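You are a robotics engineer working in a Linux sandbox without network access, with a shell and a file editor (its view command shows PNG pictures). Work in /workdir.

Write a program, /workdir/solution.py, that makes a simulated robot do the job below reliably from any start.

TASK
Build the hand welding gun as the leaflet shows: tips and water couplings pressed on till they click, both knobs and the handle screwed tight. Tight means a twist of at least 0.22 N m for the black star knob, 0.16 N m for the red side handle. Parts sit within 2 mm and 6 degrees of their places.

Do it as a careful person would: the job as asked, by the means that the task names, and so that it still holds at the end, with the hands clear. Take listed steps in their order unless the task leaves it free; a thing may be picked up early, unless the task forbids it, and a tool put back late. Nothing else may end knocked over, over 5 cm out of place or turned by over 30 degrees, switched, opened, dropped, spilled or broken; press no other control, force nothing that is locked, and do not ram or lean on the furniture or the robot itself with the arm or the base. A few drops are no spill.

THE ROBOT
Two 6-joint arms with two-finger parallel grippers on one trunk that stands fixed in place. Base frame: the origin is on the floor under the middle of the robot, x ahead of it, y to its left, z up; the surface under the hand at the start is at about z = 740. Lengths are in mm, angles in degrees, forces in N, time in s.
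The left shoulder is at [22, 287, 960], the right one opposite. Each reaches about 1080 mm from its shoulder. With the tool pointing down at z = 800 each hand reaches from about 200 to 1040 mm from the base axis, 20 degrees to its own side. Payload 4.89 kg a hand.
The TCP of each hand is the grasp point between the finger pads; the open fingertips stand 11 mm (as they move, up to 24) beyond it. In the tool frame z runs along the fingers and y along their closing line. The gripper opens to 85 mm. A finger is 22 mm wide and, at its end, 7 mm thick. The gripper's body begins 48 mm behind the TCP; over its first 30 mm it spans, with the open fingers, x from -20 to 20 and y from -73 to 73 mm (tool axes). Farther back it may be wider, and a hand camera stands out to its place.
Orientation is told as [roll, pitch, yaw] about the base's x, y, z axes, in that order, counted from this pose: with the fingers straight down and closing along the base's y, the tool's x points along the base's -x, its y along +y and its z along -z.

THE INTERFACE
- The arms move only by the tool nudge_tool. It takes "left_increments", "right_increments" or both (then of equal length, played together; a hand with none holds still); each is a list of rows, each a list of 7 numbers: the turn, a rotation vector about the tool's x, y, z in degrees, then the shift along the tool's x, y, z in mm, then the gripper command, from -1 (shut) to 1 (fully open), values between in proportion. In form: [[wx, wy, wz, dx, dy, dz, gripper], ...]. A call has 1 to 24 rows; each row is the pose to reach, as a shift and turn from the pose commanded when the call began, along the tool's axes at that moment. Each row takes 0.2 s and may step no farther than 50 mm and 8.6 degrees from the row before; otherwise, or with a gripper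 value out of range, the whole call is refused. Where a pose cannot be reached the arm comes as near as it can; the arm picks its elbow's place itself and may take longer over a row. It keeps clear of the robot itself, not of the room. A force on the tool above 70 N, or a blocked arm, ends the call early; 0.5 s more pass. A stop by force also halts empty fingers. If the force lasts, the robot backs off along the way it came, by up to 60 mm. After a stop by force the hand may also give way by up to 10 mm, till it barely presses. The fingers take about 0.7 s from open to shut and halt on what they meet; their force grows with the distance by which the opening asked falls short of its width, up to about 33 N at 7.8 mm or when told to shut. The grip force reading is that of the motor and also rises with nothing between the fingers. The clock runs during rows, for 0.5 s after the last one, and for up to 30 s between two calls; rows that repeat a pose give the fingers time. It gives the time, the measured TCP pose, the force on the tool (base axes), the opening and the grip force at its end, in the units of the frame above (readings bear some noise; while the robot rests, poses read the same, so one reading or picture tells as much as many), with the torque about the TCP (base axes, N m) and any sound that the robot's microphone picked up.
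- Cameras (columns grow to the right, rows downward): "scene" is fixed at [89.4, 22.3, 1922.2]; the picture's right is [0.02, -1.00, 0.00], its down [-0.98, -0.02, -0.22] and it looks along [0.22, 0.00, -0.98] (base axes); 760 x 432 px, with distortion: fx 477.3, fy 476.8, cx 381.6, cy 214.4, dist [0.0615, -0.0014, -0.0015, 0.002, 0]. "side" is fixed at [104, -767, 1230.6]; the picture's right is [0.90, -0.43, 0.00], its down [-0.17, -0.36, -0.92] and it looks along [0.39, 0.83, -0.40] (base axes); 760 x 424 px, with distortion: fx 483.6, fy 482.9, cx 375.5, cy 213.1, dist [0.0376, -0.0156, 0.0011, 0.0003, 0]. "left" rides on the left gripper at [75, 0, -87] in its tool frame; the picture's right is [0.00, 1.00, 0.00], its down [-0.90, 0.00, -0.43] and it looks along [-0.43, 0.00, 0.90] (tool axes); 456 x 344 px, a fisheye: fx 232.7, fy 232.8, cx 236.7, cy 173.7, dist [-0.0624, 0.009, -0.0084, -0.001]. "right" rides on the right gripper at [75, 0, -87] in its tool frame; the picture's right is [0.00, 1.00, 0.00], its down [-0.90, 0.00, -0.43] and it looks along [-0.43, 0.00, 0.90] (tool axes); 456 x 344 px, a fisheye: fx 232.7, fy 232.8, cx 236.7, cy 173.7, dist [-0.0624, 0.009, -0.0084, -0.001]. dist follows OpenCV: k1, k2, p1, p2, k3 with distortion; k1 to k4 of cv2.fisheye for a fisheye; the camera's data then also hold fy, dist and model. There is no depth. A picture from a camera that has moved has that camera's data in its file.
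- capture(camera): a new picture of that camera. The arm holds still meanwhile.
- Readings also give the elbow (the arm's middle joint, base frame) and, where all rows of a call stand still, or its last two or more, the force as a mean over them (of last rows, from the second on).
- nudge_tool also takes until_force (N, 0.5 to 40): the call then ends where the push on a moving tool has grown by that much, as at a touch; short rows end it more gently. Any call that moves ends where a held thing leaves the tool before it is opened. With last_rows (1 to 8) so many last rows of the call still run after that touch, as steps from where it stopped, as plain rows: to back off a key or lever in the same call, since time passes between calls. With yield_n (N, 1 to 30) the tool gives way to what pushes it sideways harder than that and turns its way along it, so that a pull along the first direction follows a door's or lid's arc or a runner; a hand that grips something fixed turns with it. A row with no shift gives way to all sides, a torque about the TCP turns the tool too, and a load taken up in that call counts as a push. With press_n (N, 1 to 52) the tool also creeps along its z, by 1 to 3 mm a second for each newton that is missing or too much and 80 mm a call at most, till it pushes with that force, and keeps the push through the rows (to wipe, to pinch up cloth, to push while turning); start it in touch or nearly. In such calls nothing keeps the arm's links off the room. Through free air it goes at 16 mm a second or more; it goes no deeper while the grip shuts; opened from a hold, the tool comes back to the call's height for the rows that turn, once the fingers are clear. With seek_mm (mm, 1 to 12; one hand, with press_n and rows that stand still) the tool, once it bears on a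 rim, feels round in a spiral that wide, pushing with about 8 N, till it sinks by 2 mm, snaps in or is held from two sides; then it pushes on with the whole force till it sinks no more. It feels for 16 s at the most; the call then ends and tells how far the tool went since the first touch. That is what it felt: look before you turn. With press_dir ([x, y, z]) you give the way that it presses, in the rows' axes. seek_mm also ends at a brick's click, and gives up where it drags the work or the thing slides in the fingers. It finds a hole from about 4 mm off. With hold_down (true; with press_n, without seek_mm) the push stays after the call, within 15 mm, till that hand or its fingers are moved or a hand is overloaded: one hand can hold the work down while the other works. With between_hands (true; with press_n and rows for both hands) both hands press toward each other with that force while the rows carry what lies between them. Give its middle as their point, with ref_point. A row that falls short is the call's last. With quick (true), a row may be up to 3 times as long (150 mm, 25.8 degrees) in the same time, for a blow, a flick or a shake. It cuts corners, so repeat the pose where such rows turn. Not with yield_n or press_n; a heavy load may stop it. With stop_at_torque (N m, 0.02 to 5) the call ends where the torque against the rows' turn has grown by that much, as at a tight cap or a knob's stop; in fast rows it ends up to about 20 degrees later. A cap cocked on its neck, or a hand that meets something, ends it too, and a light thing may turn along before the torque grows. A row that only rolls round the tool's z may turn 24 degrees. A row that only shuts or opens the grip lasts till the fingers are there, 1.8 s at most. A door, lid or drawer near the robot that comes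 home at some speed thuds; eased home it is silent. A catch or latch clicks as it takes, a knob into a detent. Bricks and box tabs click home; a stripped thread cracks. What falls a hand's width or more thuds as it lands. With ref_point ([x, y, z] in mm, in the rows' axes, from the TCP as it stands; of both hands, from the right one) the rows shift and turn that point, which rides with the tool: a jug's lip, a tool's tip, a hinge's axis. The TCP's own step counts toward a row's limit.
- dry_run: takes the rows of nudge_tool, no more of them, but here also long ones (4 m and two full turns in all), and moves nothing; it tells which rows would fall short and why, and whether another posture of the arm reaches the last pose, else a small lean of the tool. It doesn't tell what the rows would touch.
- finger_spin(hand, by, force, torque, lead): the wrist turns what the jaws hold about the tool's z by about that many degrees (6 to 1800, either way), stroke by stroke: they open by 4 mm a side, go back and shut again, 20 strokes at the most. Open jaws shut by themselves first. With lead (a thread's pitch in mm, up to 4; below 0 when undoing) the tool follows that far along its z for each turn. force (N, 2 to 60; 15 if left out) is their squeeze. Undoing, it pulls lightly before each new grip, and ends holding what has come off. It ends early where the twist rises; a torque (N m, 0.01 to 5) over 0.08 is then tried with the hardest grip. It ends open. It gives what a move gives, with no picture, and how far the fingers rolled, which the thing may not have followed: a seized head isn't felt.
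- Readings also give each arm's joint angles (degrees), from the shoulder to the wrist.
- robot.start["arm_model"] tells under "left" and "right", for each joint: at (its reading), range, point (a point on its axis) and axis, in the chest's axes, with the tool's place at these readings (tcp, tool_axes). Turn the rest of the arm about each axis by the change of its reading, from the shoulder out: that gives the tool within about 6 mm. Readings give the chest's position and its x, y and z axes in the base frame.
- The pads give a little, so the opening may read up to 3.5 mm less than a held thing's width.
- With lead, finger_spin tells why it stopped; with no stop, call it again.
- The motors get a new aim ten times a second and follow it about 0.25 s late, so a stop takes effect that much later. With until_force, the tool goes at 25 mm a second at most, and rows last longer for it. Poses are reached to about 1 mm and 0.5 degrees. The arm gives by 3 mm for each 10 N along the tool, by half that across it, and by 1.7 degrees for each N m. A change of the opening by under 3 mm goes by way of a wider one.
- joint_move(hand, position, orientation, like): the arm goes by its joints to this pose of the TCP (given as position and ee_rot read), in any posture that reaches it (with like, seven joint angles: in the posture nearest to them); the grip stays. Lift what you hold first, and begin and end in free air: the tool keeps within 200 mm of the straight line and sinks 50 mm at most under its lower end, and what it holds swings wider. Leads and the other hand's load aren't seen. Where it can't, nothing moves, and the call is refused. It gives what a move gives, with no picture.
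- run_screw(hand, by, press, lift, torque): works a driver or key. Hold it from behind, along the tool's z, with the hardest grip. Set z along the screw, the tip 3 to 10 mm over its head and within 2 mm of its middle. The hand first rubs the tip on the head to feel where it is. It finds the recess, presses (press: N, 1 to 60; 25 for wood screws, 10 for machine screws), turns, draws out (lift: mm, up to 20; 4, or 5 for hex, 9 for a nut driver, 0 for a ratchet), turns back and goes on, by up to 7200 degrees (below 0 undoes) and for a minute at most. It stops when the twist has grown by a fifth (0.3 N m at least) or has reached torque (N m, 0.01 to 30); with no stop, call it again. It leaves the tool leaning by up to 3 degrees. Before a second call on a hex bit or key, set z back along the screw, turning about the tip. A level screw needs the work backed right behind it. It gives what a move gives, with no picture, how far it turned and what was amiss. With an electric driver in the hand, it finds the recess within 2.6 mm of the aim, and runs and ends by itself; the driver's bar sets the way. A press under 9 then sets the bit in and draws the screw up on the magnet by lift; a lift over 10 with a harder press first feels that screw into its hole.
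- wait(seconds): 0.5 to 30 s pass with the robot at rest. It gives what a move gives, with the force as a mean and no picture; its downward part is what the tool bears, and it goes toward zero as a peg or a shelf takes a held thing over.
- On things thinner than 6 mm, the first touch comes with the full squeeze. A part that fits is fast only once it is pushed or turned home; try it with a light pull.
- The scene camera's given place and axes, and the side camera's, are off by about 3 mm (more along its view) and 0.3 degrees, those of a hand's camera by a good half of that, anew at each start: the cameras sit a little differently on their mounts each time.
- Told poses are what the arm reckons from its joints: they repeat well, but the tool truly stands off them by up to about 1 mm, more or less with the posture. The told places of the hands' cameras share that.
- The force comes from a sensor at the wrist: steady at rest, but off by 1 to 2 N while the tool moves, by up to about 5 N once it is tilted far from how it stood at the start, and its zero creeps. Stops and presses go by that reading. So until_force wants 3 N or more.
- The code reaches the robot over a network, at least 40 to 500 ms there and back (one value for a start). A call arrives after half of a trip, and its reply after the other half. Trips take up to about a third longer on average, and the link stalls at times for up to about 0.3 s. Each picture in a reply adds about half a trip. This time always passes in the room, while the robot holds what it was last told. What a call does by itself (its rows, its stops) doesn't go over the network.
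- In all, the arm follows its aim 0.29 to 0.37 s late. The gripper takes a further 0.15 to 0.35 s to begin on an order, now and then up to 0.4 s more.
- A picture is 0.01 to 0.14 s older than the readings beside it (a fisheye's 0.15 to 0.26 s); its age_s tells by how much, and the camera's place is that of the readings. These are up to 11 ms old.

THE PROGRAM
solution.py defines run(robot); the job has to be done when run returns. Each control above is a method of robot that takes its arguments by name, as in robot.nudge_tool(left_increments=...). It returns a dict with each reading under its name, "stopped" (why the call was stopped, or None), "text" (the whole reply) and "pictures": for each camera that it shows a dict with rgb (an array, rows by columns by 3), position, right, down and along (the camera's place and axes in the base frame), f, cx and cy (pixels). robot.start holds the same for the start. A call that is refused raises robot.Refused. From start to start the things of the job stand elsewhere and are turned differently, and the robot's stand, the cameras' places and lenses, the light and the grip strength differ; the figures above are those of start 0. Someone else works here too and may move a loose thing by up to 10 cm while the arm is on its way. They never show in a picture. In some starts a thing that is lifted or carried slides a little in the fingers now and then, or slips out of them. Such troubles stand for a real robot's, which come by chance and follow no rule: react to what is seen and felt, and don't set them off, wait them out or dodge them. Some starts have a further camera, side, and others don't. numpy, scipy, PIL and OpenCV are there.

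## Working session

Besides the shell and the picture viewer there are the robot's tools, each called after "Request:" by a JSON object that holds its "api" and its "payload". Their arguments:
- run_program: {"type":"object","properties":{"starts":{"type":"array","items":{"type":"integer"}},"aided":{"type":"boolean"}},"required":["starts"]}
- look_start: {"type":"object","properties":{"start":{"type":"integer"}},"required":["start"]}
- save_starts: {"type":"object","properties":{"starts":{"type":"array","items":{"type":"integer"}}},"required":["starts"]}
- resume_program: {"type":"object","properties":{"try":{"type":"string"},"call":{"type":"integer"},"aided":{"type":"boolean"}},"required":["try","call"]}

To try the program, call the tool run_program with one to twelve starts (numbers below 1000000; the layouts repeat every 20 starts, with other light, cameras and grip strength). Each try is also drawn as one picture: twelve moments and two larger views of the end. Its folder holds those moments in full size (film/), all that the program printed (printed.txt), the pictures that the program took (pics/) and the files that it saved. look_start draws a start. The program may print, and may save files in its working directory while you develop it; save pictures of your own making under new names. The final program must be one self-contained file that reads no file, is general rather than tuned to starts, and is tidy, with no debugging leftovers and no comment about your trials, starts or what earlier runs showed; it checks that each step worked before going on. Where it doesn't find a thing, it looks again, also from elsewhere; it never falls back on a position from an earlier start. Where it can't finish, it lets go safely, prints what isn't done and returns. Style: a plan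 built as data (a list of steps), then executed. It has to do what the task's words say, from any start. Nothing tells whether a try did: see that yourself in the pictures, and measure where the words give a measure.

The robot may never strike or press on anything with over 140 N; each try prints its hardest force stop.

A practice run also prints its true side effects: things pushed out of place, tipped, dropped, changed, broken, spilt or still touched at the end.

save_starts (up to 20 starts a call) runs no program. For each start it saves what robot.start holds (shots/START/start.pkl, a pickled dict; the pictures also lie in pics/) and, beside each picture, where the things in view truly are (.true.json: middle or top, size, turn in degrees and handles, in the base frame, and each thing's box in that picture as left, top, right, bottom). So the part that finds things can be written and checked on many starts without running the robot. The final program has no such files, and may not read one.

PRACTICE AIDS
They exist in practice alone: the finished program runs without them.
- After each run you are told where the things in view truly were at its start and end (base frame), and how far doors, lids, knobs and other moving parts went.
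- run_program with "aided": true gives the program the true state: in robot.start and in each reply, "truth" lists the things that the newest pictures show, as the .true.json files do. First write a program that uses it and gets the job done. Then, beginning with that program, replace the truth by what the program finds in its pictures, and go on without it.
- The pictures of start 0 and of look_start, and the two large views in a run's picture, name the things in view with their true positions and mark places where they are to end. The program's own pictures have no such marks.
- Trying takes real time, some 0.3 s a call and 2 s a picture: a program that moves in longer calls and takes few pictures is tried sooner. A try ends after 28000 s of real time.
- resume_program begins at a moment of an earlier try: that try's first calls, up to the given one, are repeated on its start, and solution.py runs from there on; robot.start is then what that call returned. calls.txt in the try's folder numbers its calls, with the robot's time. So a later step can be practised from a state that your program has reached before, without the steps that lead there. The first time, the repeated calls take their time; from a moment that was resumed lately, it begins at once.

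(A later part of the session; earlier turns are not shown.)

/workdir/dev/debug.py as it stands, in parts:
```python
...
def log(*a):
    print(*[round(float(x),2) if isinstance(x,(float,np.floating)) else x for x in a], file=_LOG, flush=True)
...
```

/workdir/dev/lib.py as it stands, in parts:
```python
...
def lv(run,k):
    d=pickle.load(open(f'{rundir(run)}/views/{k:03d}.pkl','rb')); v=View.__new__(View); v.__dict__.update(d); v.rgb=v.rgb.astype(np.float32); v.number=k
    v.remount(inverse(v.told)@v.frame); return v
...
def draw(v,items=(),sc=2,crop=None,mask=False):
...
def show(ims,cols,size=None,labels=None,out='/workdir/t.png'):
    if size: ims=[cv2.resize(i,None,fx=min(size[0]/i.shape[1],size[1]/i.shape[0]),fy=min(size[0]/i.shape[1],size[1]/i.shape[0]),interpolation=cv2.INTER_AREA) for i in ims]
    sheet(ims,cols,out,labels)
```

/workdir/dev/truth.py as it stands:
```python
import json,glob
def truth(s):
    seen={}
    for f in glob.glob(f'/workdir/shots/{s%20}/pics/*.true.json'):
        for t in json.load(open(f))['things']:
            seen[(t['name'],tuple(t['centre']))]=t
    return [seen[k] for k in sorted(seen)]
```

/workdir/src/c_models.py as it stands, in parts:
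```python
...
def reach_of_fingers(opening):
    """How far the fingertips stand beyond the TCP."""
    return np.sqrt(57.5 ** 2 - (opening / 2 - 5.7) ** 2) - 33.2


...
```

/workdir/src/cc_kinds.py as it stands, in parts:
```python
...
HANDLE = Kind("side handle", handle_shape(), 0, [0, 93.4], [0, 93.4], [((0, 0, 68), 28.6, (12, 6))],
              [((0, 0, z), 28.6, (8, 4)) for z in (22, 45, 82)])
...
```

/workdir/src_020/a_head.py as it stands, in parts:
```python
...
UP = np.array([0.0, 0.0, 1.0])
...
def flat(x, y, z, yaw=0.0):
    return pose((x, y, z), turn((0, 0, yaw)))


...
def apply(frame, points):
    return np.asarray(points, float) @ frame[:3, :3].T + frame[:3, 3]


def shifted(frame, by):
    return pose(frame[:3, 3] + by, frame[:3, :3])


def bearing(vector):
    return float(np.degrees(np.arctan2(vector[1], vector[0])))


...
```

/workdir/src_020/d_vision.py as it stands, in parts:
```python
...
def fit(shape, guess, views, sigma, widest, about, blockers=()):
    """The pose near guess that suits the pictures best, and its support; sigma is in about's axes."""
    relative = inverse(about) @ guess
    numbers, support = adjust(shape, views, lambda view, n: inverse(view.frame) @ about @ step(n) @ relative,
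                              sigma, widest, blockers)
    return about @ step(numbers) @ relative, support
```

View /workdir/t.png

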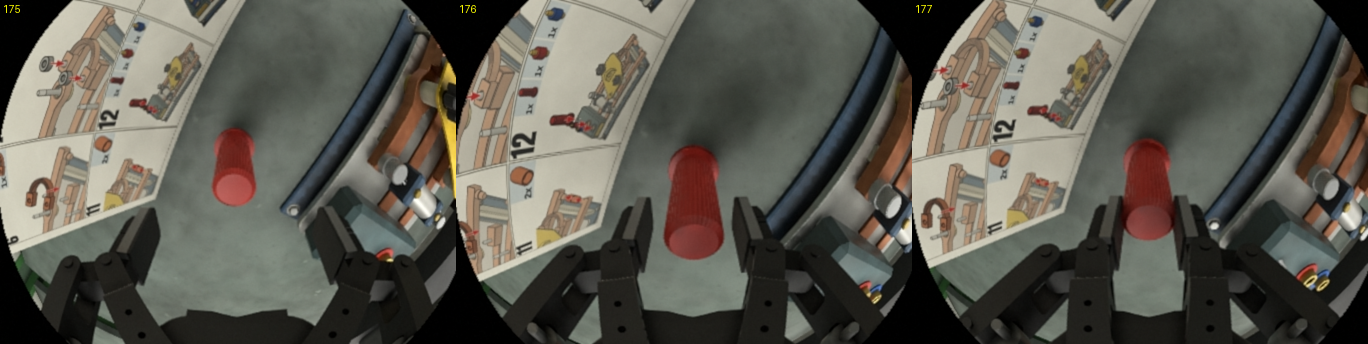

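```bash
cd /workdir/src; cat cc_kinds.py e_detect.py d_vision.py; ls /workdir/runs | tail -3; ls /workdir/runs/022* | head -30
```

```text
# ------------------------------------------------------------------ kinds of things

# A grip closes on a point along the part's y, turned if need be; depths tell how far the fingertips pass that point.
Grip = namedtuple("Grip", "point width depths turned", defaults=((0, 0, 0),))


class Kind:
    """A sort of thing: its shape, the ways it can rest on the bench and where it can be gripped."""

    def __init__(self, name, shape, period=360, tilts=(0,), landings=(0,), grips=(), ends=()):
        self.name, self.shape, self.grips = name, shape, [Grip(*grip) for grip in grips]
        self.period = period        # turn about its z after which it looks the same; 0 if round
        corners = shape.corners()
        length = corners[:, 2].max()
        if period < 360 and not ends:
            ends = [((0, 0, length / 2), length, (5, 2), (90, 0, 0))]
        self.ends = [Grip(*grip) for grip in ends]      # no good for lifting, but for dragging it out of a tight place
        self.middle = (corners.min(0) + corners.max(0)) / 2
        self.radius = np.linalg.norm((corners - self.middle)[:, :2], axis=1).max()
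        self.skin = np.vstack([corners, shape.points])
        self.tilts = np.array(tilts)
        self.rests = [self.tilted(tilt) for tilt in tilts]
        self.landings = [self.tilted(tilt) for tilt in landings]        # how it may be let go, the best first

    def tilted(self, tilt):
        frame = step((0, 0, 0, 0, tilt, 0)) @ flat(0, 0, 0, self.period / 2 if tilt % 180 else 0)
        return shifted(frame, (0, 0, -apply(frame, self.skin)[:, 2].min()))

    def rest_of(self, frame):
        """The number of the rest that a pose is nearest to."""
        return int(np.abs(self.tilts - np.degrees(np.arccos(np.clip(frame[2, 2], -1, 1)))).argmin())

    def period_at(self, frame):
        """The turn about the vertical that leaves it looking the same when it lies like this."""
        return self.period if abs(frame[2, 2]) > 0.95 else 360

    def poses_at(self, spot, attitude, yaws=range(0, 360, 15)):
        """The poses in which it stands on a spot of the bench, tilted like attitude."""
        lowest = apply(attitude, self.skin)[:, 2].min()
        frame = shifted(attitude, -np.r_[apply(attitude, self.middle)[:2], lowest])
        frames = [frame] if abs(frame[2, 2]) > 0.99 or self.period == 360 else [frame, frame @ flat(0, 0, 0, 180)]
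        return [flat(*spot[:2], TABLE, yaw) @ frame for yaw in yaws for frame in frames]

    def settled(self, frame):
        """The pose that it comes to rest in when it is let go."""
        rest = self.rests[self.rest_of(frame)]
        axis = 0 if abs(rest[2, 2]) > 0.95 else 2
        return self.poses_at(apply(frame, self.middle), rest, [bearing(frame[:3, axis]) - bearing(rest[:3, axis])])[0]

    def alike(self, frame):
        """The poses that cannot be told from this one."""
        period = self.period or (15 if abs(frame[2, 2]) > 0.95 else 180)
        return [frame @ flat(0, 0, 0, yaw) for yaw in range(0, 360, period)]


JIG = Kind("jig", jig_shape())
BACKDROP = Kind("backdrop", backdrop_shape())
LEAFLET = Kind("leaflet", leaflet_shape())
RACK = Kind("rack", rack_shape(), 180)
TRAY = Kind("tray", tray_shape(), 180)
BUSH = Kind("flanged bush", bush_shape(), 0, [0, 111, 180], [0, 21, 36, 111, 135],
            [((0, 0, 14), 17.7, (6, 4)), ((0, 0, 3), 29.8, (7, 4))])
LONG_ARM = Kind("long arm", long_arm_shape(), grips=[((x, 0, 10), 17.7, (7, 4)) for x in (34, 42)],
                ends=[((x, 0, 10), 17.7, (6, 3)) for x in (-50, 90, -85)])
SHORT_ARM = Kind("short arm", short_arm_shape(), grips=[((x, 0, 10), 17.7, (7, 4)) for x in (25, 15, 35)],
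                 ends=[((x, 0, 10), 17.7, (6, 3)) for x in (-25, 75, -58)])
CYLINDER = Kind("air cylinder", cylinder_shape(), grips=[((x, 0, 17), 30.5, (9, 5)) for x in (-6, -13, 1)],
                ends=[((x, 0, 17), 21, (6, 3)) for x in (-65, 65)])
PIN = Kind("clevis pin", pin_shape(), 0, [0, 90, 180], [90, 105, 120],
           [((0, 0, 30), 17.8, (5, 3.5)), ((0, 0, 12), 7.7, (6, 3.5))])
SHUNT = Kind("shunt", shunt_shape(), grips=[((4, 0, 9), 76.8, (6, 4)), ((4, 28.5, 9), 19.6, (6, 4)),
                                            ((4, -28.5, 9), 19.6, (6, 4))])
COLLAR = Kind("steel collar", tube_shape(9.9, 11.8, "steel"), 0, [0, 90], [0, 15, 30, 90],
              [((0, 0, z), 19.6, (4.5, 3)) for z in (7.5, 9)])
SPACER = Kind("nylon spacer", tube_shape(10.9, 26, "cream"), 0, [0, 90], [0, 15, 90], [((0, 0, 16), 21.8, (7, 4))])
PLATE = Kind("side plate", plate_shape(), grips=[((9, 0, 22), 12, (12, 6))])
KNOB = Kind("star knob", knob_shape(), 60, [0, 50, 90, 180], [0, 15, 50, 90, 105],
            [((0, 0, 14), 32.2, (7, 4)), ((0, 0, 14), 35.6, (7, 4), (0, 0, 30))])
TIP = Kind("tip", tip_shape(), 0, [90, 0], [90, 75], [((0, 0, 12), 15.8, (5, 3))])
HANDLE = Kind("side handle", handle_shape(), 0, [0, 93.4], [0, 93.4], [((0, 0, 68), 28.6, (12, 6))],
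              [((0, 0, z), 28.6, (8, 4)) for z in (22, 45, 82)])
RED_COUPLING, BLUE_COUPLING = (
    Kind(colour + " coupling", coupling_shape(colour), 0, [0, 90], [0, 90], [((0, 0, 21), 18.7, (6, 4))])
    for colour in ("red", "blue"))


class Thing:
    def __init__(self, kind, frame):
        self.kind, self.frame = kind, frame
        self.merit = 0.0            # how well the pictures bore it out when it was found

    @property
    def middle(self):
        return apply(self.frame, self.kind.middle)

    def is_mounted(self):
        return bool(self.kind.grips) and self.middle[2] > TABLE + 45

    def covers(self, point):
        """Whether the thing stands on the bench under a point."""
        return self.kind.shape.distance(apply(inverse(self.frame), [(*point[:2], TABLE + 1)]))[0] < 0


# ------------------------------------------------------------------ finding things by colour and outline

# Each material from shade to glare, in multiples of the bench's colour.
BENCH_SHADES = [(0.55, 0.55, 0.55), (1.25, 1.25, 1.26)]
MATERIALS = {
    "black": [(0.12, 0.115, 0.12), (0.9, 0.84, 0.9)],
    "steel": [(0.8, 0.76, 0.79), (3.0, 2.83, 3.0)],
    "cream": [(1.1, 1.0, 0.94), (3.0, 2.76, 2.7)],
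    "copper": [(0.6, 0.33, 0.22), (1.7, 1.08, 0.83), (3.6, 2.7, 2.2)],
    "brass": [(0.5, 0.38, 0.15), (1.55, 1.25, 0.72), (3.0, 2.6, 1.7)],
    "yellow": [(1.2, 0.9, 0.3), (2.1, 1.66, 0.68), (3.0, 2.4, 1.1)],
    "red": [(0.7, 0.13, 0.12), (1.45, 0.5, 0.45), (1.9, 1.0, 1.0)],
    "blue": [(0.2, 0.35, 0.8), (0.65, 0.83, 1.4), (1.1, 1.25, 1.8)],
    "navy": [(0.35, 0.42, 0.55), (0.95, 1.0, 1.17)],
    "teal": [(0.45, 0.53, 0.57), (1.1, 1.15, 1.23)],
}
CHANNEL = {name: k for k, name in enumerate(["any", *MATERIALS])}      # "any" is all but the bench
CELL, STOREY = 2.0, 4.0             # grid of the search, across and upward
HALF_SHEET = 200                    # pixels for 45 degrees in a view turned to look straight down


def bench_colour(views):
    """The colour that the bench has in one camera's pictures."""
    return np.median([np.median(v.rgb[40:190, 130:330].reshape(-1, 3), 0) for v in views], 0)


def materials_of(rgb, bench):
    """For each pixel and material, how much better that material suits it than the bench does."""
    def tone(colours):
        logs = np.log(colours + 0.08 * bench) - np.log(bench)
        return np.c_[logs.mean(1), logs[:, 0] - logs[:, 1], logs[:, 2] - logs[:, 1]].astype(np.float32)

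    pixels, likeness = tone(rgb), []
    for shades in [BENCH_SHADES, *MATERIALS.values()]:
        shades = np.exp(ndimage.zoom(np.log(shades), (12 / len(shades), 1), order=1))
        tones = tone(np.minimum(shades * bench, 255.0))
        spread = 0.022 + 0.2 * np.linalg.norm(tones[:, 1:], axis=1)
        weights = np.c_[np.full(len(tones), 0.12), spread, spread].astype(np.float32) ** -2
        gaps = weights @ pixels.T ** 2 - 2 * (weights * tones) @ pixels.T + (weights * tones ** 2).sum(1)[:, None]
        likeness.append((1 + gaps.min(0) / 6) ** -4)
    likeness = np.array(likeness).T
    rivals = likeness[:, :1] + 0.03
    shares = likeness / (likeness + rivals)
    shares[:, 0] = 1 - likeness[:, 0] / (rivals[:, 0] + likeness[:, 1:].max(1) / 2)
    return shares


class Evidence:
    """The materials that some views show above a stretch of the bench, known things left out."""

    def __init__(self, views, bench, low, high, known=()):
        self.origin = np.floor(np.array(low) / CELL).astype(int)
        self.size = np.ceil(np.array(high) / CELL).astype(int) - self.origin
        self.views, self.storeys = views, {}
        self.sheets = [self._sheet(view, bench[view.side], known) for view in views]

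    @staticmethod
    def _sheet(view, bench, known):
        """The view as seen straight down: weighted material shares, and last the weight (0 to 255)."""
        slopes = np.stack(np.mgrid[-HALF_SHEET:HALF_SHEET, -HALF_SHEET:HALF_SHEET], -1) / HALF_SHEET
        rays = unit(np.dstack([slopes, -np.ones(slopes.shape[:2])]))
        pixels = view.project(view.eye + rays)
        weight = view.shows(pixels) * np.round(255 * np.clip((-rays[..., 2] - 0.69) / 0.31, 0, 1) ** 2)
        for thing in known:
            for solid in thing.kind.shape.solids:
                corners = apply(thing.frame, solid.corners) - view.eye
                corners = HALF_SHEET * (1 + corners[:, 1::-1] / np.maximum(-corners[:, 2:], 10))
                outline = cv2.convexHull(np.round(corners).astype(np.int32))
                cv2.polylines(cv2.fillConvexPoly(weight, outline, 0), [outline], True, 0, 3)
        seen = weight > 0
        sheet = np.zeros((*weight.shape, len(CHANNEL) + 1), np.uint8)
        sheet[seen, :-1] = materials_of(sample(view.rgb, pixels)[seen], bench) * weight[seen, None] + 0.5
        sheet[..., -1] = weight
        return sheet

    def storey(self, level):
        """Material shares (0 to 255) on the grid at one height; middling where nothing is seen."""
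        if level not in self.storeys:
            total = np.zeros((*self.size, len(CHANNEL) + 1), np.float32) + 0.004
            total[..., -1] = 0.01
            for view, sheet in zip(self.views, self.sheets):
                reach = (view.eye[2] - TABLE - level * STOREY) / CELL
                foot = view.eye[:2] / CELL - self.origin
                low, high = np.clip([foot - reach, foot + reach], 0, self.size).astype(int)
                if np.all(high > low):
                    x, y = HALF_SHEET * (1 + (low - foot) / reach)
                    mapping = np.array([[HALF_SHEET / reach, 0, y], [0, HALF_SHEET / reach, x]])
                    total[low[0]:high[0], low[1]:high[1]] += np.float32(100 / reach ** 2) * cv2.warpAffine(
                        sheet, mapping, tuple(map(int, high - low))[::-1], flags=cv2.INTER_LINEAR | cv2.WARP_INVERSE_MAP)
            self.storeys[level] = (255 * total[..., :-1] / total[..., -1:]).astype(np.uint8)
        return self.storeys[level]

    def share(self, cells, height, colour):
        """Share of a material at grid cells, 0 to 1."""
        x, y = np.clip(cells[..., 0], 0, self.size[0] - 1), np.clip(cells[..., 1], 0, self.size[1] - 1)
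        return self.storey(round(height / STOREY))[x, y, CHANNEL[colour]] / np.float32(255)

    def score(self, kind, frame):
        """How well the colours suit a resting thing at one pose."""
        rest = kind.rest_of(frame)
        places, heights, colours, inside = stencil(kind, rest)
        cells = np.round(apply(frame @ inverse(kind.rests[rest]), np.c_[places, heights])[:, :2] / CELL).astype(int)
        shares = np.array([self.share(*point) for point in zip(cells - self.origin, heights, colours)])
        return np.where(inside, shares, 1 - shares).mean()

    def search(self, kind, rest, count):
        """The likeliest few poses of a kind of thing lying in one of its rests, with their scores."""
        places, heights, colours, inside = stencil(kind, rest)
        period = kind.period_at(kind.rests[rest])
        yaws = np.arange(-period / 2, period / 2, np.clip(250 / kind.radius, 2, 15)) if period else np.zeros(1)
        if kind is LEAFLET:
            yaws = yaws[np.abs(yaws) < 40]
        offsets = np.round(np.einsum("aij,pj->pai", turn(yaws[:, None] * UP)[:, :2, :2], places - places[0]) / CELL)
        offsets, coarse = offsets.astype(np.int16), 1 + (kind.radius > 150)
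        first = self.storey(round(heights[0] / STOREY))[::coarse, ::coarse, CHANNEL[colours[0]]]
        cells = coarse * np.argwhere(first > 115).astype(np.int16)
        turns = np.tile(np.arange(len(yaws), dtype=np.int16), len(cells))
        cells, scores = np.repeat(cells, len(yaws), 0), np.zeros(len(turns), np.float32)
        for k in range(len(places)):
            share = self.share(cells + offsets[k, turns], heights[k], colours[k])
            scores += (share if inside[k] else 1 - share) / len(places)
            if k % 6 == 5 and len(scores) > 4000:
                best = np.argpartition(-scores, len(scores) // 2)[:len(scores) // 2]
                cells, turns, scores = cells[best], turns[best], scores[best]
        found = []
        while len(found) < count and np.any(scores > 0.58):
            k = scores.argmax()
            frame = flat(*(cells[k] + self.origin) * CELL, TABLE, yaws[turns[k]]) @ flat(*-places[0], 0)
            found.append((frame @ kind.rests[rest], scores[k]))
            alike = (period < 360) | (np.abs(wrap(yaws[turns] - yaws[turns[k]])) < (100 if kind.radius > 30 else 25))
            scores[alike & (np.linalg.norm(cells - cells[k], axis=1) * CELL < min(6 + kind.radius / 2, 35))] = 0
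        return found


@functools.cache
def stencil(kind, rest):
    """Test points of a resting thing: place, height, material, and whether it should be there."""
    frame = kind.rests[rest]
    origin, heights, colours = kind.shape.relief(frame, border=6)
    gap, nearest = ndimage.distance_transform_edt(colours == "", return_indices=True)
    holes = [apply(frame, centre)[:2] - origin for centre, _ in kind.shape.holes] if abs(frame[2, 2]) > 0.99 else []
    grid = np.stack(np.indices(heights.shape), -1)
    whole = heights < 90
    for centre, (_, radius) in zip(holes, kind.shape.holes):
        whole &= np.linalg.norm(grid - centre, axis=2) > radius + 0.5

    def scatter(mask, count):
        cells = np.argwhere(mask)
        chosen = [cells[ndimage.distance_transform_edt(mask)[mask].argmax()]]
        distance = np.full(len(cells), np.inf)
        while len(chosen) < min(count, len(cells)):
            distance = np.minimum(distance, np.linalg.norm(cells - chosen[-1], axis=1))
            chosen.append(cells[distance.argmax()])
        return chosen

    areas = {c: ndimage.binary_erosion(whole & (colours == c), iterations=2 if kind.radius > 30 else 1)
             for c in dict.fromkeys(solid.colour for solid in kind.shape.solids)}
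    areas = sorted((area for area in areas.values() if area.sum() > 12), key=lambda area: -area.sum())
    total = sum(area.sum() ** 0.5 for area in areas)
    points = [(k / 48 * total / area.sum() ** 0.5, cell, True) for area in areas
              for k, cell in enumerate(scatter(area, round(48 * area.sum() ** 0.5 / total)))]
    rim = (gap > 3) & (gap <= 4.5) & whole[tuple(nearest)]
    points += [((k + 1) / 32, cell, False) for k, cell in enumerate(scatter(rim, 32))]
    points += [(0.3, np.round(centre).astype(int), False) for centre in holes for _ in range(8 // len(holes))]
    _, cells, inside = zip(*sorted(points, key=lambda point: point[0]))
    source = tuple(nearest[(slice(None), *np.transpose(cells))])
    return np.array(cells) + origin, heights[source], colours[source], inside


def best_views(views, point, count):
    """The views that show a point largest and most squarely."""
    def worth(view):
        away = view.eye - point
        return view.shows(view.project([point]))[0] * unit(away)[2] ** 2 / np.linalg.norm(away)

    return sorted((view for view in views if worth(view) > 0), key=worth)[-count:]


def refit(thing, views, others, slack=4.0):
    """A resting thing's pose as the views show it, and its support; slack is how far off it may be."""
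    kind, middle = thing.kind, thing.middle
    blockers = [(other.kind.shape, other.frame) for other in others
                if np.linalg.norm(other.middle - middle) < other.kind.radius + kind.radius + 60]
    turning = slack * 100 / max(kind.radius, 30) if kind.period_at(thing.frame) else 0
    scale = max((view.focal[0] / np.linalg.norm(view.eye - middle) for view in views), default=1)
    widest = np.clip(1.5 * slack * scale, 3, 12)
    return fit(kind.shape, thing.frame, views, (slack, slack, 0, 0, 0, turning), widest, pose(middle), blockers)


def tips_in(tray, evidence):
    """The ways in which a tray may hold tips, scored by whether copper shows there."""
    frame, support = refit(tray, best_views(evidence.views, tray.middle, 4), (), 3)
    for y, yaw in itertools.product(GROOVES if support > 0.3 else (), (0, 180)):
        groove = frame @ flat(0, y, TIP_IN_TRAY, yaw)
        cells = np.round(apply(groove, [(x, 0, 0) for x in (-4, 0, 4)])[:, :2] / CELL).astype(int) - evidence.origin
        copper, cream = (evidence.share(cells, TIP_IN_TRAY + 4, colour).mean() for colour in ("copper", "cream"))
        yield groove @ step((-TIP.middle[2], 0, 0, 0, 90, 0)), 0.3 + 0.5 * copper / max(copper, cream, 0.01)


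def right_way_round(tip, view):
    """How likely a tip's ends are as supposed, from 0 to 1: its mouth is a dark hole and its nose is not."""
    eye = apply(inverse(tip.frame), view.eye) - TIP.middle
    if np.linalg.norm(eye) > 230 or abs(unit(eye)[2]) < 0.3:
        return 1.0
    along = np.sign(eye[2]) * np.arange(TIP.middle[2], -4.5, -0.5)[:, None, None] * UP
    points = TIP.middle + along + np.array([[-2], [0], [2]]) * unit(np.cross(eye, UP))
    brightness = sample(view.rgb, view.project(apply(tip.frame, points))).mean((1, 2)) + 1
    nose = 2 * brightness[:13].min() / np.median(brightness[18:])
    return min(nose if eye[2] > 0 else 1 / nose, 1.0)


def sightings(evidence, kind, count, known, expected):
    """Candidates for a kind of thing, rated by both colour and outline."""
    trays = [thing for thing in known if thing.kind is TRAY]
    guesses = [(frame, score, 15 if kind.radius > 150 else 4, 1.0) for rest in range(len(kind.rests))
               for frame, score in evidence.search(kind, rest, count + 5)]
    if kind in (LONG_ARM, SHORT_ARM):
        guesses += [(frame @ pose((x, 0, 0)), *rest) for frame, *rest in guesses[:3] for x in (-20, -10, 10, 20)]
    guesses += [(thing.frame, max(evidence.score(kind, thing.frame), 0.7), 2, 1.2) for thing in expected]
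    guesses = [guess for guess in guesses if not any(tray.covers(apply(guess[0], kind.middle)) for tray in trays)]
    if kind is TIP:
        guesses += [(frame, score, 0.2, 1.0) for tray in trays for frame, score in tips_in(tray, evidence)]
    for frame, score, slack, trust in guesses:
        thing = Thing(kind, frame)
        views = best_views(evidence.views, thing.middle, 4)
        thing.frame, support = refit(thing, views, known, slack)
        likely = [right_way_round(thing, view) for view in views if kind is TIP]
        thing.merit = trust * (score - 0.45) * support * min(likely, default=1) * (0.85 if kind.rest_of(frame) else 1)
        yield thing


def find(views, bench, low, high, wanted, known, expected=(), least=0.06):
    """The things of a list of kinds that the views show between two corners, beside the known ones."""
    wanted, found = list(wanted), []
    for smallest in (150, 30, 0):
        kinds = [kind for kind in dict.fromkeys(wanted) if kind.radius >= smallest]
        if not kinds:
            continue
        solid = [thing for thing in known + found if thing.kind is not TRAY]
        evidence, ground = Evidence(views, bench, low, high, solid), Ground(solid)
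        candidates = [thing for kind in kinds
                      for thing in sightings(evidence, kind, wanted.count(kind), known + found, expected)]
        for thing in sorted(candidates, key=lambda thing: -thing.merit):
            if thing.merit > least and thing.kind in wanted and ground.overlap(thing) < 0.35:
                wanted.remove(thing.kind)
                found.append(thing)
                ground.add(thing)
        wanted = [kind for kind in wanted if kind.radius < smallest]
    return found


# ------------------------------------------------------------------ pictures

class View:
    """One picture of a hand's fisheye camera, with the place it was taken from."""

    def __init__(self, picture, side, tool, opening, mount):
        self.rgb = np.asarray(picture["rgb"], np.float32)
        self.focal = np.array([picture["f"], picture["fy"]])
        self.centre = np.array([picture["cx"], picture["cy"]])
        self.lens = np.r_[np.asarray(picture["dist"], float)[::-1], 1.0]
        axes = np.array([picture["right"], picture["down"], picture["along"]], float).T
        self.told = pose(picture["position"], Rotation.from_matrix(axes).as_matrix())
        self.side, self.tool, self.opening = side, tool, opening
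        self.remount(mount)

    def remount(self, mount):
        self.frame = self.told @ mount
        self.eye = self.frame[:3, 3]
        height, width = self.rgb.shape[:2]
        clear = np.zeros((height, width), np.uint8)
        cv2.circle(clear, (width // 2, height // 2), int(0.485 * width), 1, -1)
        clear[:4] = clear[-4:] = 0
        for x0, x1, y0, y1, z0, z1 in gripper_boxes(self.opening)[:-2]:
            corners = np.array(list(itertools.product((x0 - 1, x1 + 1), (y0 - 1, y1 + 1), (z0, z1 + 1))))
            outline = cv2.convexHull(self.project(apply(self.tool, corners)).astype(np.int32))
            cv2.fillConvexPoly(clear, outline, 0)
        self.clear = clear

    def pixels(self, local):
        """Pixels of points given in the camera's axes."""
        off_axis = np.hypot(local[..., 0], local[..., 1]) + 1e-9
        angle = np.minimum(np.arctan2(off_axis, local[..., 2]), 1.5)
        scale = angle * np.polyval(self.lens, angle ** 2) / off_axis
        return local[..., :2] * scale[..., None] * self.focal + self.centre

    def project(self, points):
        return self.pixels(apply(inverse(self.frame), points))

    def shows(self, pixels):
        return sample(self.clear, pixels, cv2.INTER_NEAREST) > 0

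    def edge_offsets(self, pixels, normals, reach):
        """How far along each normal the likeliest edge lies, and how distinct it is (0 to 1)."""
        along = np.arange(-reach - 1.5, reach + 1.51, 0.5)
        lines = pixels[:, None] + along[None, :, None] * normals[:, None]
        sideways = (normals[:, ::-1] * (-1, 1))[:, None]
        profile = sum(sample(self.rgb, lines + k * sideways, cv2.INTER_CUBIC) for k in (-1, 0, 1)) / 3
        slope = np.linalg.norm(profile[:, 3:] - profile[:, :-3], axis=2) / 1.5
        along = (along[3:] + along[:-3]) / 2
        before, here, after = slope[:, :-2], slope[:, 1:-1], slope[:, 2:]
        merit = np.where((here >= after) & (here > before),
                         here ** 0.7 * np.exp(-(along[1:-1] / reach) ** 2), 0)
        best = np.arange(len(pixels)), merit.argmax(1)
        a, b, c = before[best], here[best], after[best]
        found = merit[best] > 0
        offsets = along[1:-1][best[1]] + 0.25 * (a - c) / np.minimum(a - 2 * b + c, -1e-6)
        return np.where(found, offsets, 0), found * b ** 2 / (b ** 2 + 12.0 ** 2)


def sample(image, pixels, how=cv2.INTER_LINEAR):
    grid = np.asarray(pixels, np.float32)
    if grid.ndim == 2:
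        return cv2.remap(image, grid[None], None, how)[0]
    return cv2.remap(image, grid, None, how)


def visible_edges(shape, view, local, blockers):
    """The edge points that a view shows of a shape at pose local (in the camera's axes)."""
    eye = inverse(local)[:3, 3]
    points, tangents = shape.edges(eye)
    pixels = view.pixels(apply(local, points))
    keep = view.shows(pixels) & (np.abs((unit(eye - points) * tangents).sum(1)) < 0.95)
    keep[keep] = ~shape.hides(points[keep], eye)
    for other, place in blockers:
        into = inverse(place) @ view.frame
        keep[keep] = ~other.hides(apply(into @ local, points[keep]), into[:3, 3], 0.5)
    points, tangents, pixels = points[keep], tangents[keep], pixels[keep]
    direction = unit(view.pixels(apply(local, points + 0.1 * tangents)) - pixels)
    return points, pixels, direction[:, ::-1] * (1, -1)


def adjust(shape, views, local_pose, sigma, widest, blockers=()):
    """Finds the numbers for which local_pose(view, numbers) lays the shape on the pictures' edges.

    sigma tells how far each number may be from zero, widest how many pixels away an edge may be.
    Also gives the share of the edges that are borne out by the pictures.
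    """
    sigma = np.asarray(sigma, float)
    free = np.flatnonzero(sigma)
    numbers, support = np.zeros(len(sigma)), 0.0
    stiffness = (0.6 / sigma[free]) ** 2
    for reach in np.geomspace(widest, 1.5, int(2.6 * np.log(widest)) + 1):
        slopes, misses, weights = [], [], []
        for view in views:
            points, pixels, normals = visible_edges(shape, view, local_pose(view, numbers), blockers)
            if len(points) == 0:
                continue
            offsets, distinct = view.edge_offsets(pixels, normals, reach)
            moved = [view.pixels(apply(local_pose(view, numbers + 0.01 * np.eye(len(sigma))[k]), points))
                     for k in free]
            slopes.append(((np.array(moved) - pixels) * normals).sum(2).T / 0.01)
            misses.append(offsets)
            weights.append(distinct)
        if sum(map(len, misses)) < 12:
            return numbers, 0.0
        slopes, misses, weights = np.vstack(slopes), np.concatenate(misses), np.concatenate(weights)
        change = np.zeros(len(free))
        for softness in (1.0, 0.6, 0.4, 0.3, 0.25, 0.25):
            weight = weights / (1 + ((misses - slopes @ change) / (softness * reach)) ** 2)
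            change = np.linalg.solve(slopes.T @ (slopes * weight[:, None]) + np.diag(stiffness),
                                     slopes.T @ (weight * misses) - stiffness * numbers[free])
        numbers[free] += change
        support = float(np.mean(weights * np.exp(-(misses - slopes @ change) ** 2)))
    return numbers, support


def fit(shape, guess, views, sigma, widest, about, blockers=()):
    """The pose near guess that suits the pictures best, and its support; sigma is in about's axes."""
    relative = inverse(about) @ guess
    numbers, support = adjust(shape, views, lambda view, n: inverse(view.frame) @ about @ step(n) @ relative,
                              sigma, widest, blockers)
    return about @ step(numbers) @ relative, support
022_start90
022_start95
022_start96
/workdir/runs/022_start80:
calls.txt
film
film.png
log.txt
pics
printed.txt
solution.py
views

/workdir/runs/022_start81:
calls.txt
film
film.png
log.txt
pics
printed.txt
solution.py
views

/workdir/runs/022_start82:
calls.txt
film
film.png
log.txt
pics
printed.txt
solution.py
views
```

```bash
cd /workdir/dev; cat lib.py debug.py; cat t38.py; grep -n "def handle_shape" -A14 ../src/c_models.py; cat ../src/a_head.py
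```

```text
import sys,glob,pickle,time
sys.path.insert(0,'/workdir/dev')
for _f in sorted(glob.glob('/workdir/src/[a-y]*.py')): exec(compile(open(_f).read(),_f,'exec'))
from sheet import sheet
from truth import truth
np.set_printoptions(precision=2,suppress=True,linewidth=200)
def rundir(n):
    r,_,s=str(n).partition(':'); return sorted(glob.glob(f'/workdir/runs/{int(r):03d}_start{s or "*"}'))[0]
def lv(run,k):
    d=pickle.load(open(f'{rundir(run)}/views/{k:03d}.pkl','rb')); v=View.__new__(View); v.__dict__.update(d); v.rgb=v.rgb.astype(np.float32); v.number=k
    v.remount(inverse(v.told)@v.frame); return v
def nviews(run): return len(glob.glob(f'{rundir(run)}/views/*.pkl'))
def old(c,opening=85.):
    tool=pose(c['pose'][0],c['pose'][1]); return View(c,tool,opening,np.eye(4))
def draw(v,items=(),sc=2,crop=None,mask=False):
    im=cv2.resize(v.rgb.astype(np.uint8),None,fx=sc,fy=sc,interpolation=cv2.INTER_CUBIC); allp=[]
    if mask:
        cs,_=cv2.findContours(cv2.resize(v.clear,None,fx=sc,fy=sc,interpolation=cv2.INTER_NEAREST),cv2.RETR_LIST,cv2.CHAIN_APPROX_NONE); cv2.drawContours(im,cs,-1,(255,0,255),1)
    for shape,P,*col in items:
        _,px,_=visible_edges(shape,v,inverse(v.frame)@P,()); allp.append(px)
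        for p in px: cv2.circle(im,tuple(np.round((p+.5)*sc*8-4).astype(int)),8,col[0] if col else (0,255,0),-1,cv2.LINE_AA,3)
    if crop is not None and len(allp[0]):
        lo=np.maximum(allp[0].min(0)-crop,0)*sc; hi=(allp[0].max(0)+crop)*sc; im=im[int(lo[1]):int(hi[1]),int(lo[0]):int(hi[0])]
    return im
def show(ims,cols,size=None,labels=None,out='/workdir/t.png'):
    if size: ims=[cv2.resize(i,None,fx=min(size[0]/i.shape[1],size[1]/i.shape[0]),fy=min(size[0]/i.shape[1],size[1]/i.shape[0]),interpolation=cv2.INTER_AREA) for i in ims]
    sheet(ims,cols,out,labels)


# ---- development only
import pickle as _pk, os as _os
_LOG = open('log.txt', 'w')
np.set_printoptions(precision=2, suppress=True, linewidth=200)
def log(*a):
    print(*[round(float(x),2) if isinstance(x,(float,np.floating)) else x for x in a], file=_LOG, flush=True)
_N = [0]
_take0 = Arm._take
def _take1(self, reply):
    r = _take0(self, reply)
    _N[0] += 1
    extra = [l for l in self.text.split('\n') if not l.startswith(('time_s', 'left_', 'right_', 'chest', 'left joints', 'right joints'))]
    log(f"  #{getattr(self.robot,'_n',0)} t={reply.get('time_s')} {self.side[0]} p={self.position} r={reply[self.side+'_ee_rot']} F={self.force} T={self.torque} w={self.opening} g={reply[self.side+'_gripper_force']}", *extra)
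    return r
Arm._take = _take1
_look0 = Arm.look
_V = [0]
def _look1(self):
    v = _look0(self)
    _os.makedirs('views', exist_ok=True)
    d = dict(v.__dict__); d['rgb'] = v.rgb.astype(np.uint8); d.pop('clear'); d['side'] = self.side
    d = {k: x for k, x in d.items() if not k.startswith('_')}
    _pk.dump(d, open(f'views/{_V[0]:03d}.pkl', 'wb'))
    log(f'  view {_V[0]}'); v.number = _V[0]
    _V[0] += 1
    return v
Arm.look = _look1
def six(about, guess, frame):
    change = inverse(about) @ frame @ inverse(guess) @ about
    return np.r_[change[:3, 3], turn_of(change)]
from surv import *
from t34 import crop2
def bench_of(run):
    hi,lo=survey_views(run); return benches(hi)
def cands(run,ks,kind,near,known=()):
    V=[lv(run,k) for k in ks]; near=np.array(near[:2],float)
    ev=Evidence(V,bench_of(run),near-130,near+130,[t for t in known if t.kind is not TRAY])
    C=sorted(sightings(ev,kind,1,list(known),()),key=lambda t:-t.merit)
    return V,ev,C
def tilt(F): return round(np.degrees(np.arccos(np.clip(F[2,2],-1,1))))
if __name__=='__main__':
  ims=[];L=[]
  for run,ks,near in [('20:67',[107],(388,-65)),('20:67',[108],(388,-65)),('20:67',[109,110,111],(388,-65)),('20:67',[136],(388,-65)),('20:67',[140],(388,-65)),('20:67',[141],(388,-65)),('20:67',[146],(388,-65)),('20:67',[151],None),('20:67',[156],None),('20:67',[162],None),
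      ('20:76',[103],(576,139)),('20:76',[104],(576,139)),('20:76',[109],(576,139)),('20:76',[124,125,126],(576,139)),('20:76',[99],None)]:
    if near is None: v=lv(run,ks[0]); near=apply(v.tool,(0,0,70))
    V,ev,C=cands(run,ks,KNOB,near)
    print(run,ks,' | '.join(f'{tilt(t.frame)} {t.middle[:2].round()} {bearing(t.frame[:3,2]):.0f} s{ev.score(KNOB,t.frame):.2f} m{t.merit:.2f}' for t in C[:3]))
    if C: ims.append(crop2(V[0],C[0].middle,30,items=[(KNOB.shape,C[0].frame)])); L.append(f'{ks[0]} t{tilt(C[0].frame)}')
  show(ims,5,labels=L)
213:def handle_shape():
214-    s = Shape("red")
215-    s.post(0, 0, 18.8, 0, 6, "se", samples=0)
216-    s.post(0, 0, 14.3, 6, 82.2, "e", samples=14)
217-    s.post(0, 0, 11.4, 82.2, 85.3, "e", samples=0)
218-    return s
219-
220-
221-def reach_of_fingers(opening):
222-    """How far the fingertips stand beyond the TCP."""
223-    return np.sqrt(57.5 ** 2 - (opening / 2 - 5.7) ** 2) - 33.2
224-
225-
226-def gripper_boxes(opening):
227-    """The hand as boxes (x0, x1, y0, y1, z0, z1) in the tool's frame; fingers first, camera last."""
import contextlib
import functools
import itertools
import re
from collections import namedtuple

import cv2
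import numpy as np
from scipy import ndimage
from scipy.spatial.transform import Rotation

TABLE = 740.0                       # height of the bench top
UP = np.array([0.0, 0.0, 1.0])


# ------------------------------------------------------------------ poses

def turn(vector):
    """Rotation matrix of a rotation vector in degrees."""
    return Rotation.from_rotvec(np.asarray(vector, float), degrees=True).as_matrix()


def turn_of(matrix):
    return Rotation.from_matrix(matrix[:3, :3]).as_rotvec(degrees=True)


def pose(position=(0, 0, 0), rotation=None):
    out = np.eye(4)
    out[:3, 3] = position
    if rotation is not None:
        out[:3, :3] = rotation
    return out


def flat(x, y, z, yaw=0.0):
    return pose((x, y, z), turn((0, 0, yaw)))


def step(six):
    """Pose of a shift (mm) and a rotation vector (degrees)."""
    return pose(six[:3], turn(six[3:]))


def inverse(frame):
    return pose(-frame[:3, :3].T @ frame[:3, 3], frame[:3, :3].T)


def apply(frame, points):
    return np.asarray(points, float) @ frame[:3, :3].T + frame[:3, 3]


def shifted(frame, by):
    return pose(frame[:3, 3] + by, frame[:3, :3])


def bearing(vector):
    return float(np.degrees(np.arctan2(vector[1], vector[0])))


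def yaw_of(frame):
    return bearing(frame[:3, 0])


def unit(vector):
    return vector / np.maximum(np.linalg.norm(vector, axis=-1, keepdims=True), 1e-9)


def wrap(angle):
    return (angle + 180.0) % 360.0 - 180.0
```

```bash
cd /workdir/dev; cat > t40.py <<'E'
from lib import *
v=lv('22:86',177)
held=np.vstack([np.array([-1.0, 0.0, 0.0, 0.005, 0.0, 1.0, 0.0, 0.0, 0.0, 0.0, -1.0, 79.1993]).reshape(3,4),[0,0,0,1]])
guess=v.tool@held
about = flat(*apply(v.tool, (0, 0, reach_of_fingers(28.8) - 6)), bearing(v.tool[:3, 1]) - 90)
ims=[]
for down in (0,6,12,18,24):
    f,s=fit(HANDLE.shape, shifted(guess, -down * UP), [v], (0.5, 1, 3, 0, 0, 1), 7, about)
    print(down,f[:3,3]-guess[:3,3],s); ims.append(draw(v,[(HANDLE.shape,f)],3,20))
show(ims,5)
E
python3 t40.py
cd /workdir/runs; grep -h "^gauge" 0{16,17,18,19,20,21,22}_*/log.txt | python3 -c "
import sys,re
import numpy as np
L=[]
for l in sys.stdin:
    n=list(map(float,re.findall(r'-?\d+\.?\d*',l)))
    if len(n)==14: L.append(n)
L=np.array(L); print(len(L)); best=np.maximum(L[:,6],L[:,13])
print(np.histogram(best,bins=np.arange(0,1.01,.1)))
s=L[(L[:,13]>np.maximum(L[:,6]+.15,.5))]; print(len(s)); print(np.sort(s[:,9]))
"
```

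```text
0 [ 0.99  0.32 -5.74] 0.299186119342557
6 [ 0.93  0.48 -6.22] 0.30492942038805493
12 [  0.85   0.49 -14.2 ] 0.48517719161795986
18 [  0.75   0.61 -14.44] 0.48232536159408845
24 [  0.71   0.68 -14.59] 0.4828713902742724
1258
(array([  2,   8,  31,  28, 116, 374, 366, 225, 103,   5]), array([0. , 0.1, 0.2, 0.3, 0.4, 0.5, 0.6, 0.7, 0.8, 0.9, 1. ]))
15
[-6.66 -5.79 -3.02 -2.62 -2.27 -2.07 -1.84 -1.38  1.2   1.41  1.84  1.91
  4.78  5.26  6.52]
```

View /workdir/t.png

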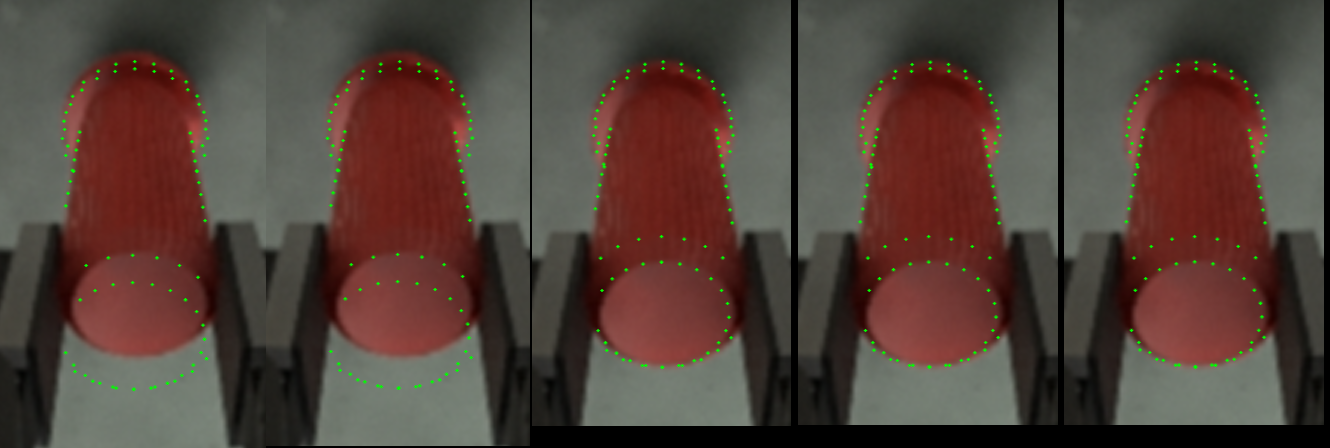

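```bash
cd /workdir/runs; cat > /tmp/g.py <<'E'
import sys,re,glob
import numpy as np
for f in sorted(glob.glob('0[12][0-9]_*/log.txt')):
    if int(f[:3])<16: continue
    lines=open(f).read().split('\n'); held='';view=''
    for i,l in enumerate(lines):
        if l.startswith('held'): held=l.split('[')[0]
        if l.startswith('  view'): view=l.strip()
        if l.startswith('gauge'):
            n=list(map(float,re.findall(r'-?\d+\.?\d*',l)))
            if len(n)==14 and (n[13]>max(n[6]+.15,.5) or max(n[6],n[13])<0.35):
                nxt=[x[:60] for x in lines[i+1:i+9] if x.startswith(('TROUBLE','landed','DROP'))]
                print(f[:12],held,view,n[6],n[13],n[7:13],nxt[:1])
E
python3 /tmp/g.py
```

```text
016_start22/ held short arm  view 42 0.26 0.29 [0.17, 0.18, -0.62, 0.0, 1.62, 0.03] ['landed [ 0.31 -0.34 62.58]']
016_start22/ held short arm  view 43 0.28 0.25 [0.4, 0.2, -5.05, -0.0, -2.84, -0.45] ['landed [ 0.31 -0.34 62.58]']
016_start22/ held short arm  view 44 0.29 0.3 [0.21, -0.08, -2.68, -0.0, 0.2, 0.15] ['landed [ 0.17 -0.41 62.38]']
016_start22/ held short arm  view 45 0.31 0.26 [-0.31, 0.18, -4.02, 0.0, -2.91, -0.12] ['landed [ 0.35  0.17 62.08]']
016_start22/ held short arm  view 46 0.19 0.21 [0.02, 0.79, -1.05, -0.0, -2.61, 0.1] []
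017_start46/ held clevis pin  view 52 0.3 0.31 [-0.05, 1.18, 1.0, -0.0, -0.0, 0.01] ['landed [-0.23 -0.25 10.62]']
017_start47/ held flanged bush  view 33 0.24 0.72 [-0.03, -0.57, 6.52, 0.0, 0.0, 0.0] ['landed [ 0.21 -0.2  16.83]']
017_start48/ held tip  view 107 0.72 0.89 [0.01, 0.42, -2.27, -0.0, 0.0, -0.21] ['landed [-5.73 -0.04  0.27]']
017_start50/ held tip  view 154 0.47 0.65 [0.01, 0.47, -2.62, -0.0, 0.0, -0.01] ['landed [11.54 -0.34 -0.13]']
020_start62/ held flanged bush  view 32 0.33 0.33 [0.23, 1.16, 1.01, -0.0, -0.0, 0.0] ['landed [-0.15 -0.32 -0.5 ]']
020_start62/ held tip  view 115 0.38 0.54 [0.74, -0.0, 4.78, -0.0, -0.0, -0.2] ['landed [ 6.65 -0.1   1.09]']
020_start62/ held tip  view 117 0.08 0.1 [0.09, -0.13, -3.59, 0.0, 0.0, 0.17] []
020_start63/ held steel collar  view 86 0.34 0.34 [0.42, 0.32, -0.88, 0.0, -0.0, -0.0] ['landed [ 0.17  0.18 -0.49]']
020_start64/ held short arm  view 43 0.62 0.79 [-0.4, -0.24, -2.07, -0.0, -0.81, 0.04] ['landed [-0.45  0.22 45.78]']
020_start64/ held shunt  view 63 0.35 0.54 [-0.27, -0.35, -1.84, -0.0, -4.6, -0.04] ['landed [ 0.26  0.34 -0.89]']
020_start64/ held star knob  view 110 0.1 0.09 [-0.11, 0.07, -2.08, 0.0, 0.0, 0.05] []
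020_start64/ held star knob  view 118 0.08 0.17 [0.15, 0.18, 4.28, -0.0, -0.0, -0.13] ['TROUBLE the hand did not get to its place']
020_start67/ held short arm  view 43 0.59 0.79 [0.29, -0.11, -3.02, -0.0, -0.33, 0.05] ['landed [-0.27  0.17 25.14]']
020_start67/ held star knob  view 105 0.32 0.29 [0.05, -0.15, -9.87, 0.0, 0.0, 0.13] []
020_start67/ held star knob  view 106 0.18 0.18 [-0.08, -0.03, -1.55, 0.0, -0.0, 0.11] []
020_start67/ held star knob  view 138 0.2 0.2 [-0.08, 0.55, -6.98, 0.0, -0.0, -0.26] []
020_start67/ held star knob  view 139 0.16 0.18 [-0.02, -0.69, 1.0, -0.0, 0.0, -0.17] []
020_start67/ held star knob  view 143 0.18 0.18 [0.06, 0.14, 1.43, 0.0, 0.0, -0.09] []
020_start67/ held star knob  view 144 0.18 0.19 [0.07, 0.29, -5.95, -0.0, -0.0, -0.14] []
020_start67/ held star knob  view 149 0.28 0.31 [-0.02, 0.04, 0.5, -0.0, -0.0, 0.02] []
020_start67/ held star knob  view 150 0.33 0.34 [-0.27, -0.66, 1.18, -0.0, 0.0, -0.29] []
020_start73/ held tip  view 114 0.22 0.2 [-0.13, -0.77, -2.98, -0.0, 0.0, 0.09] ['landed [0.81 0.3  0.8 ]']
020_start74/ held side plate  view 91 0.66 0.87 [0.6, 0.51, -1.38, -0.0, -0.34, 0.17] ['landed [ 0.53  0.13 18.25]']
020_start76/ held star knob  view 102 0.16 0.24 [-0.05, 0.02, -8.82, -0.0, 0.0, -0.41] []
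020_start76/ held star knob  view 107 0.3 0.29 [0.28, 1.18, -0.38, -0.0, 0.0, 0.28] []
020_start76/ held star knob  view 108 0.27 0.27 [0.04, 1.31, -0.46, -0.0, 0.0, 0.11] []
020_start76/ held star knob  view 112 0.11 0.25 [-0.1, 1.16, -7.11, 0.0, 0.0, 0.02] ['landed [-0.25 -0.26 13.03]']
020_start76/ held star knob  view 113 0.13 0.26 [-0.25, 0.73, -8.49, 0.0, -0.0, -0.01] ['landed [-0.25 -0.26 13.03]']
020_start76/ held star knob  view 114 0.17 0.2 [-0.02, 2.53, -6.89, -0.0, 0.0, 0.07] []
020_start76/ held star knob  view 118 0.17 0.18 [0.02, -0.59, 0.81, -0.0, -0.0, 0.04] ['landed [-0.02 -0.16 13.83]']
020_start76/ held star knob  view 119 0.16 0.29 [-0.05, 1.05, -7.19, -0.0, -0.0, -0.02] ['landed [-0.02 -0.16 13.83]']
020_start76/ held star knob  view 120 0.2 0.2 [0.09, -2.27, 3.39, 0.0, 0.0, 0.01] []
020_start77/ held tip  view 117 0.26 0.79 [0.54, 0.54, 5.26, -0.0, 0.0, -0.03] ['landed [-10.42   0.13  -0.79]']
020_start77/ held tip  view 119 0.29 0.27 [-0.1, 0.23, -1.81, -0.0, 0.0, 0.0] []
020_start78/ held tip  view 117 0.53 0.71 [-0.39, 0.41, 1.91, -0.0, -0.0, 0.03] []
020_start79/ held tip  view 133 0.31 0.31 [0.09, 0.49, -4.23, -0.0, -0.0, 0.07] ['landed [4.92 0.23 0.1 ]']
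020_start79/ held tip  view 134 0.23 0.25 [-0.17, 0.13, -2.67, 0.0, 0.0, -0.11] ['landed [4.92 0.23 0.1 ]']
022_start80/ held side handle  view 151 0.27 0.23 [0.17, -0.7, 2.84, -0.0, 0.0, 0.43] []
022_start80/ held side handle  view 152 0.24 0.26 [0.23, -0.29, 2.22, -0.0, 0.0, 0.02] []
022_start80/ held side handle  view 156 0.24 0.22 [0.26, -0.25, 3.01, -0.0, 0.0, 0.59] []
022_start80/ held side handle  view 157 0.26 0.25 [0.29, -0.38, 2.13, -0.0, -0.0, 0.03] []
022_start80/ held side handle  view 161 0.28 0.24 [0.39, -0.29, 1.8, 0.0, 0.0, -0.22] []
022_start80/ held side handle  view 162 0.24 0.27 [0.4, -0.22, 2.06, -0.0, 0.0, -0.07] []
022_start80/ held side handle  view 167 0.35 0.71 [0.24, 0.19, -5.79, -0.0, 0.0, -0.04] []
022_start81/ held tip  view 204 0.14 0.3 [0.22, -1.04, 4.89, -0.0, 0.0, -0.11] []
022_start81/ held tip  view 209 0.2 0.29 [0.52, -0.1, 4.82, 0.0, 0.0, -0.33] ['landed [ 7.47 -0.14  0.67]']
022_start81/ held tip  view 210 0.14 0.22 [0.47, -0.21, 4.07, -0.0, 0.0, 0.06] ['landed [ 7.47 -0.14  0.67]']
022_start81/ held tip  view 211 0.1 0.2 [0.21, 0.11, 3.17, -0.0, 0.0, -0.04] []
022_start81/ held tip  view 219 0.19 0.3 [0.7, -0.37, 4.68, -0.0, -0.0, -0.1] ['landed [ 8.05 -0.6   0.07]']
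022_start81/ held tip  view 220 0.16 0.27 [0.47, 0.54, 3.54, 0.0, 0.0, 0.23] ['landed [ 8.05 -0.6   0.07]']
022_start81/ held tip  view 221 0.21 0.29 [0.51, 0.14, 5.09, 0.0, 0.0, -0.44] []
022_start84/ held flanged bush  view 43 0.18 0.51 [0.16, -0.07, -6.66, 0.0, 0.0, 0.0] ['landed [-0.04 -0.11 59.82]']
022_start85/ held clevis pin  view 69 0.0 0.0 [0.0, -0.0, 0.0, 0.0, 0.0, 0.0] ['TROUBLE the clevis pin has turned in the fingers']
022_start85/ held clevis pin  view 70 0.0 0.0 [0.0, -0.0, 0.0, 0.0, -0.0, -0.0] []
022_start85/ held shunt  view 85 0.5 0.66 [-0.32, 1.09, 1.2, 0.0, -0.95, -0.05] ['TROUBLE stopped in row 12 (left hand): the held thing left t']
022_start86/ held side handle  view 177 0.23 0.31 [-0.05, -1.03, -6.26, -0.0, -0.0, -0.01] ['TROUBLE the hand did not get to its place']
022_start87/ held clevis pin  view 75 0.18 0.6 [0.03, 0.18, 1.84, -0.0, 0.0, 0.02] []
022_start90/ held blue coupling  view 152 0.51 0.67 [-0.06, 0.78, 1.41, 0.0, -0.0, 0.11] ['landed [-0.06 -0.23  6.89]']
022_start96/ held flanged bush  view 37 0.29 0.29 [0.08, 0.5, 0.68, 0.0, 0.0, 0.0] ['landed [ 0.18  0.4  -0.28]']
022_start96/ held steel collar  view 89 0.3 0.29 [0.02, -0.8, -0.31, -0.0, -0.0, 0.0] ['landed [ 0.63 -0.19  0.2 ]']
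```

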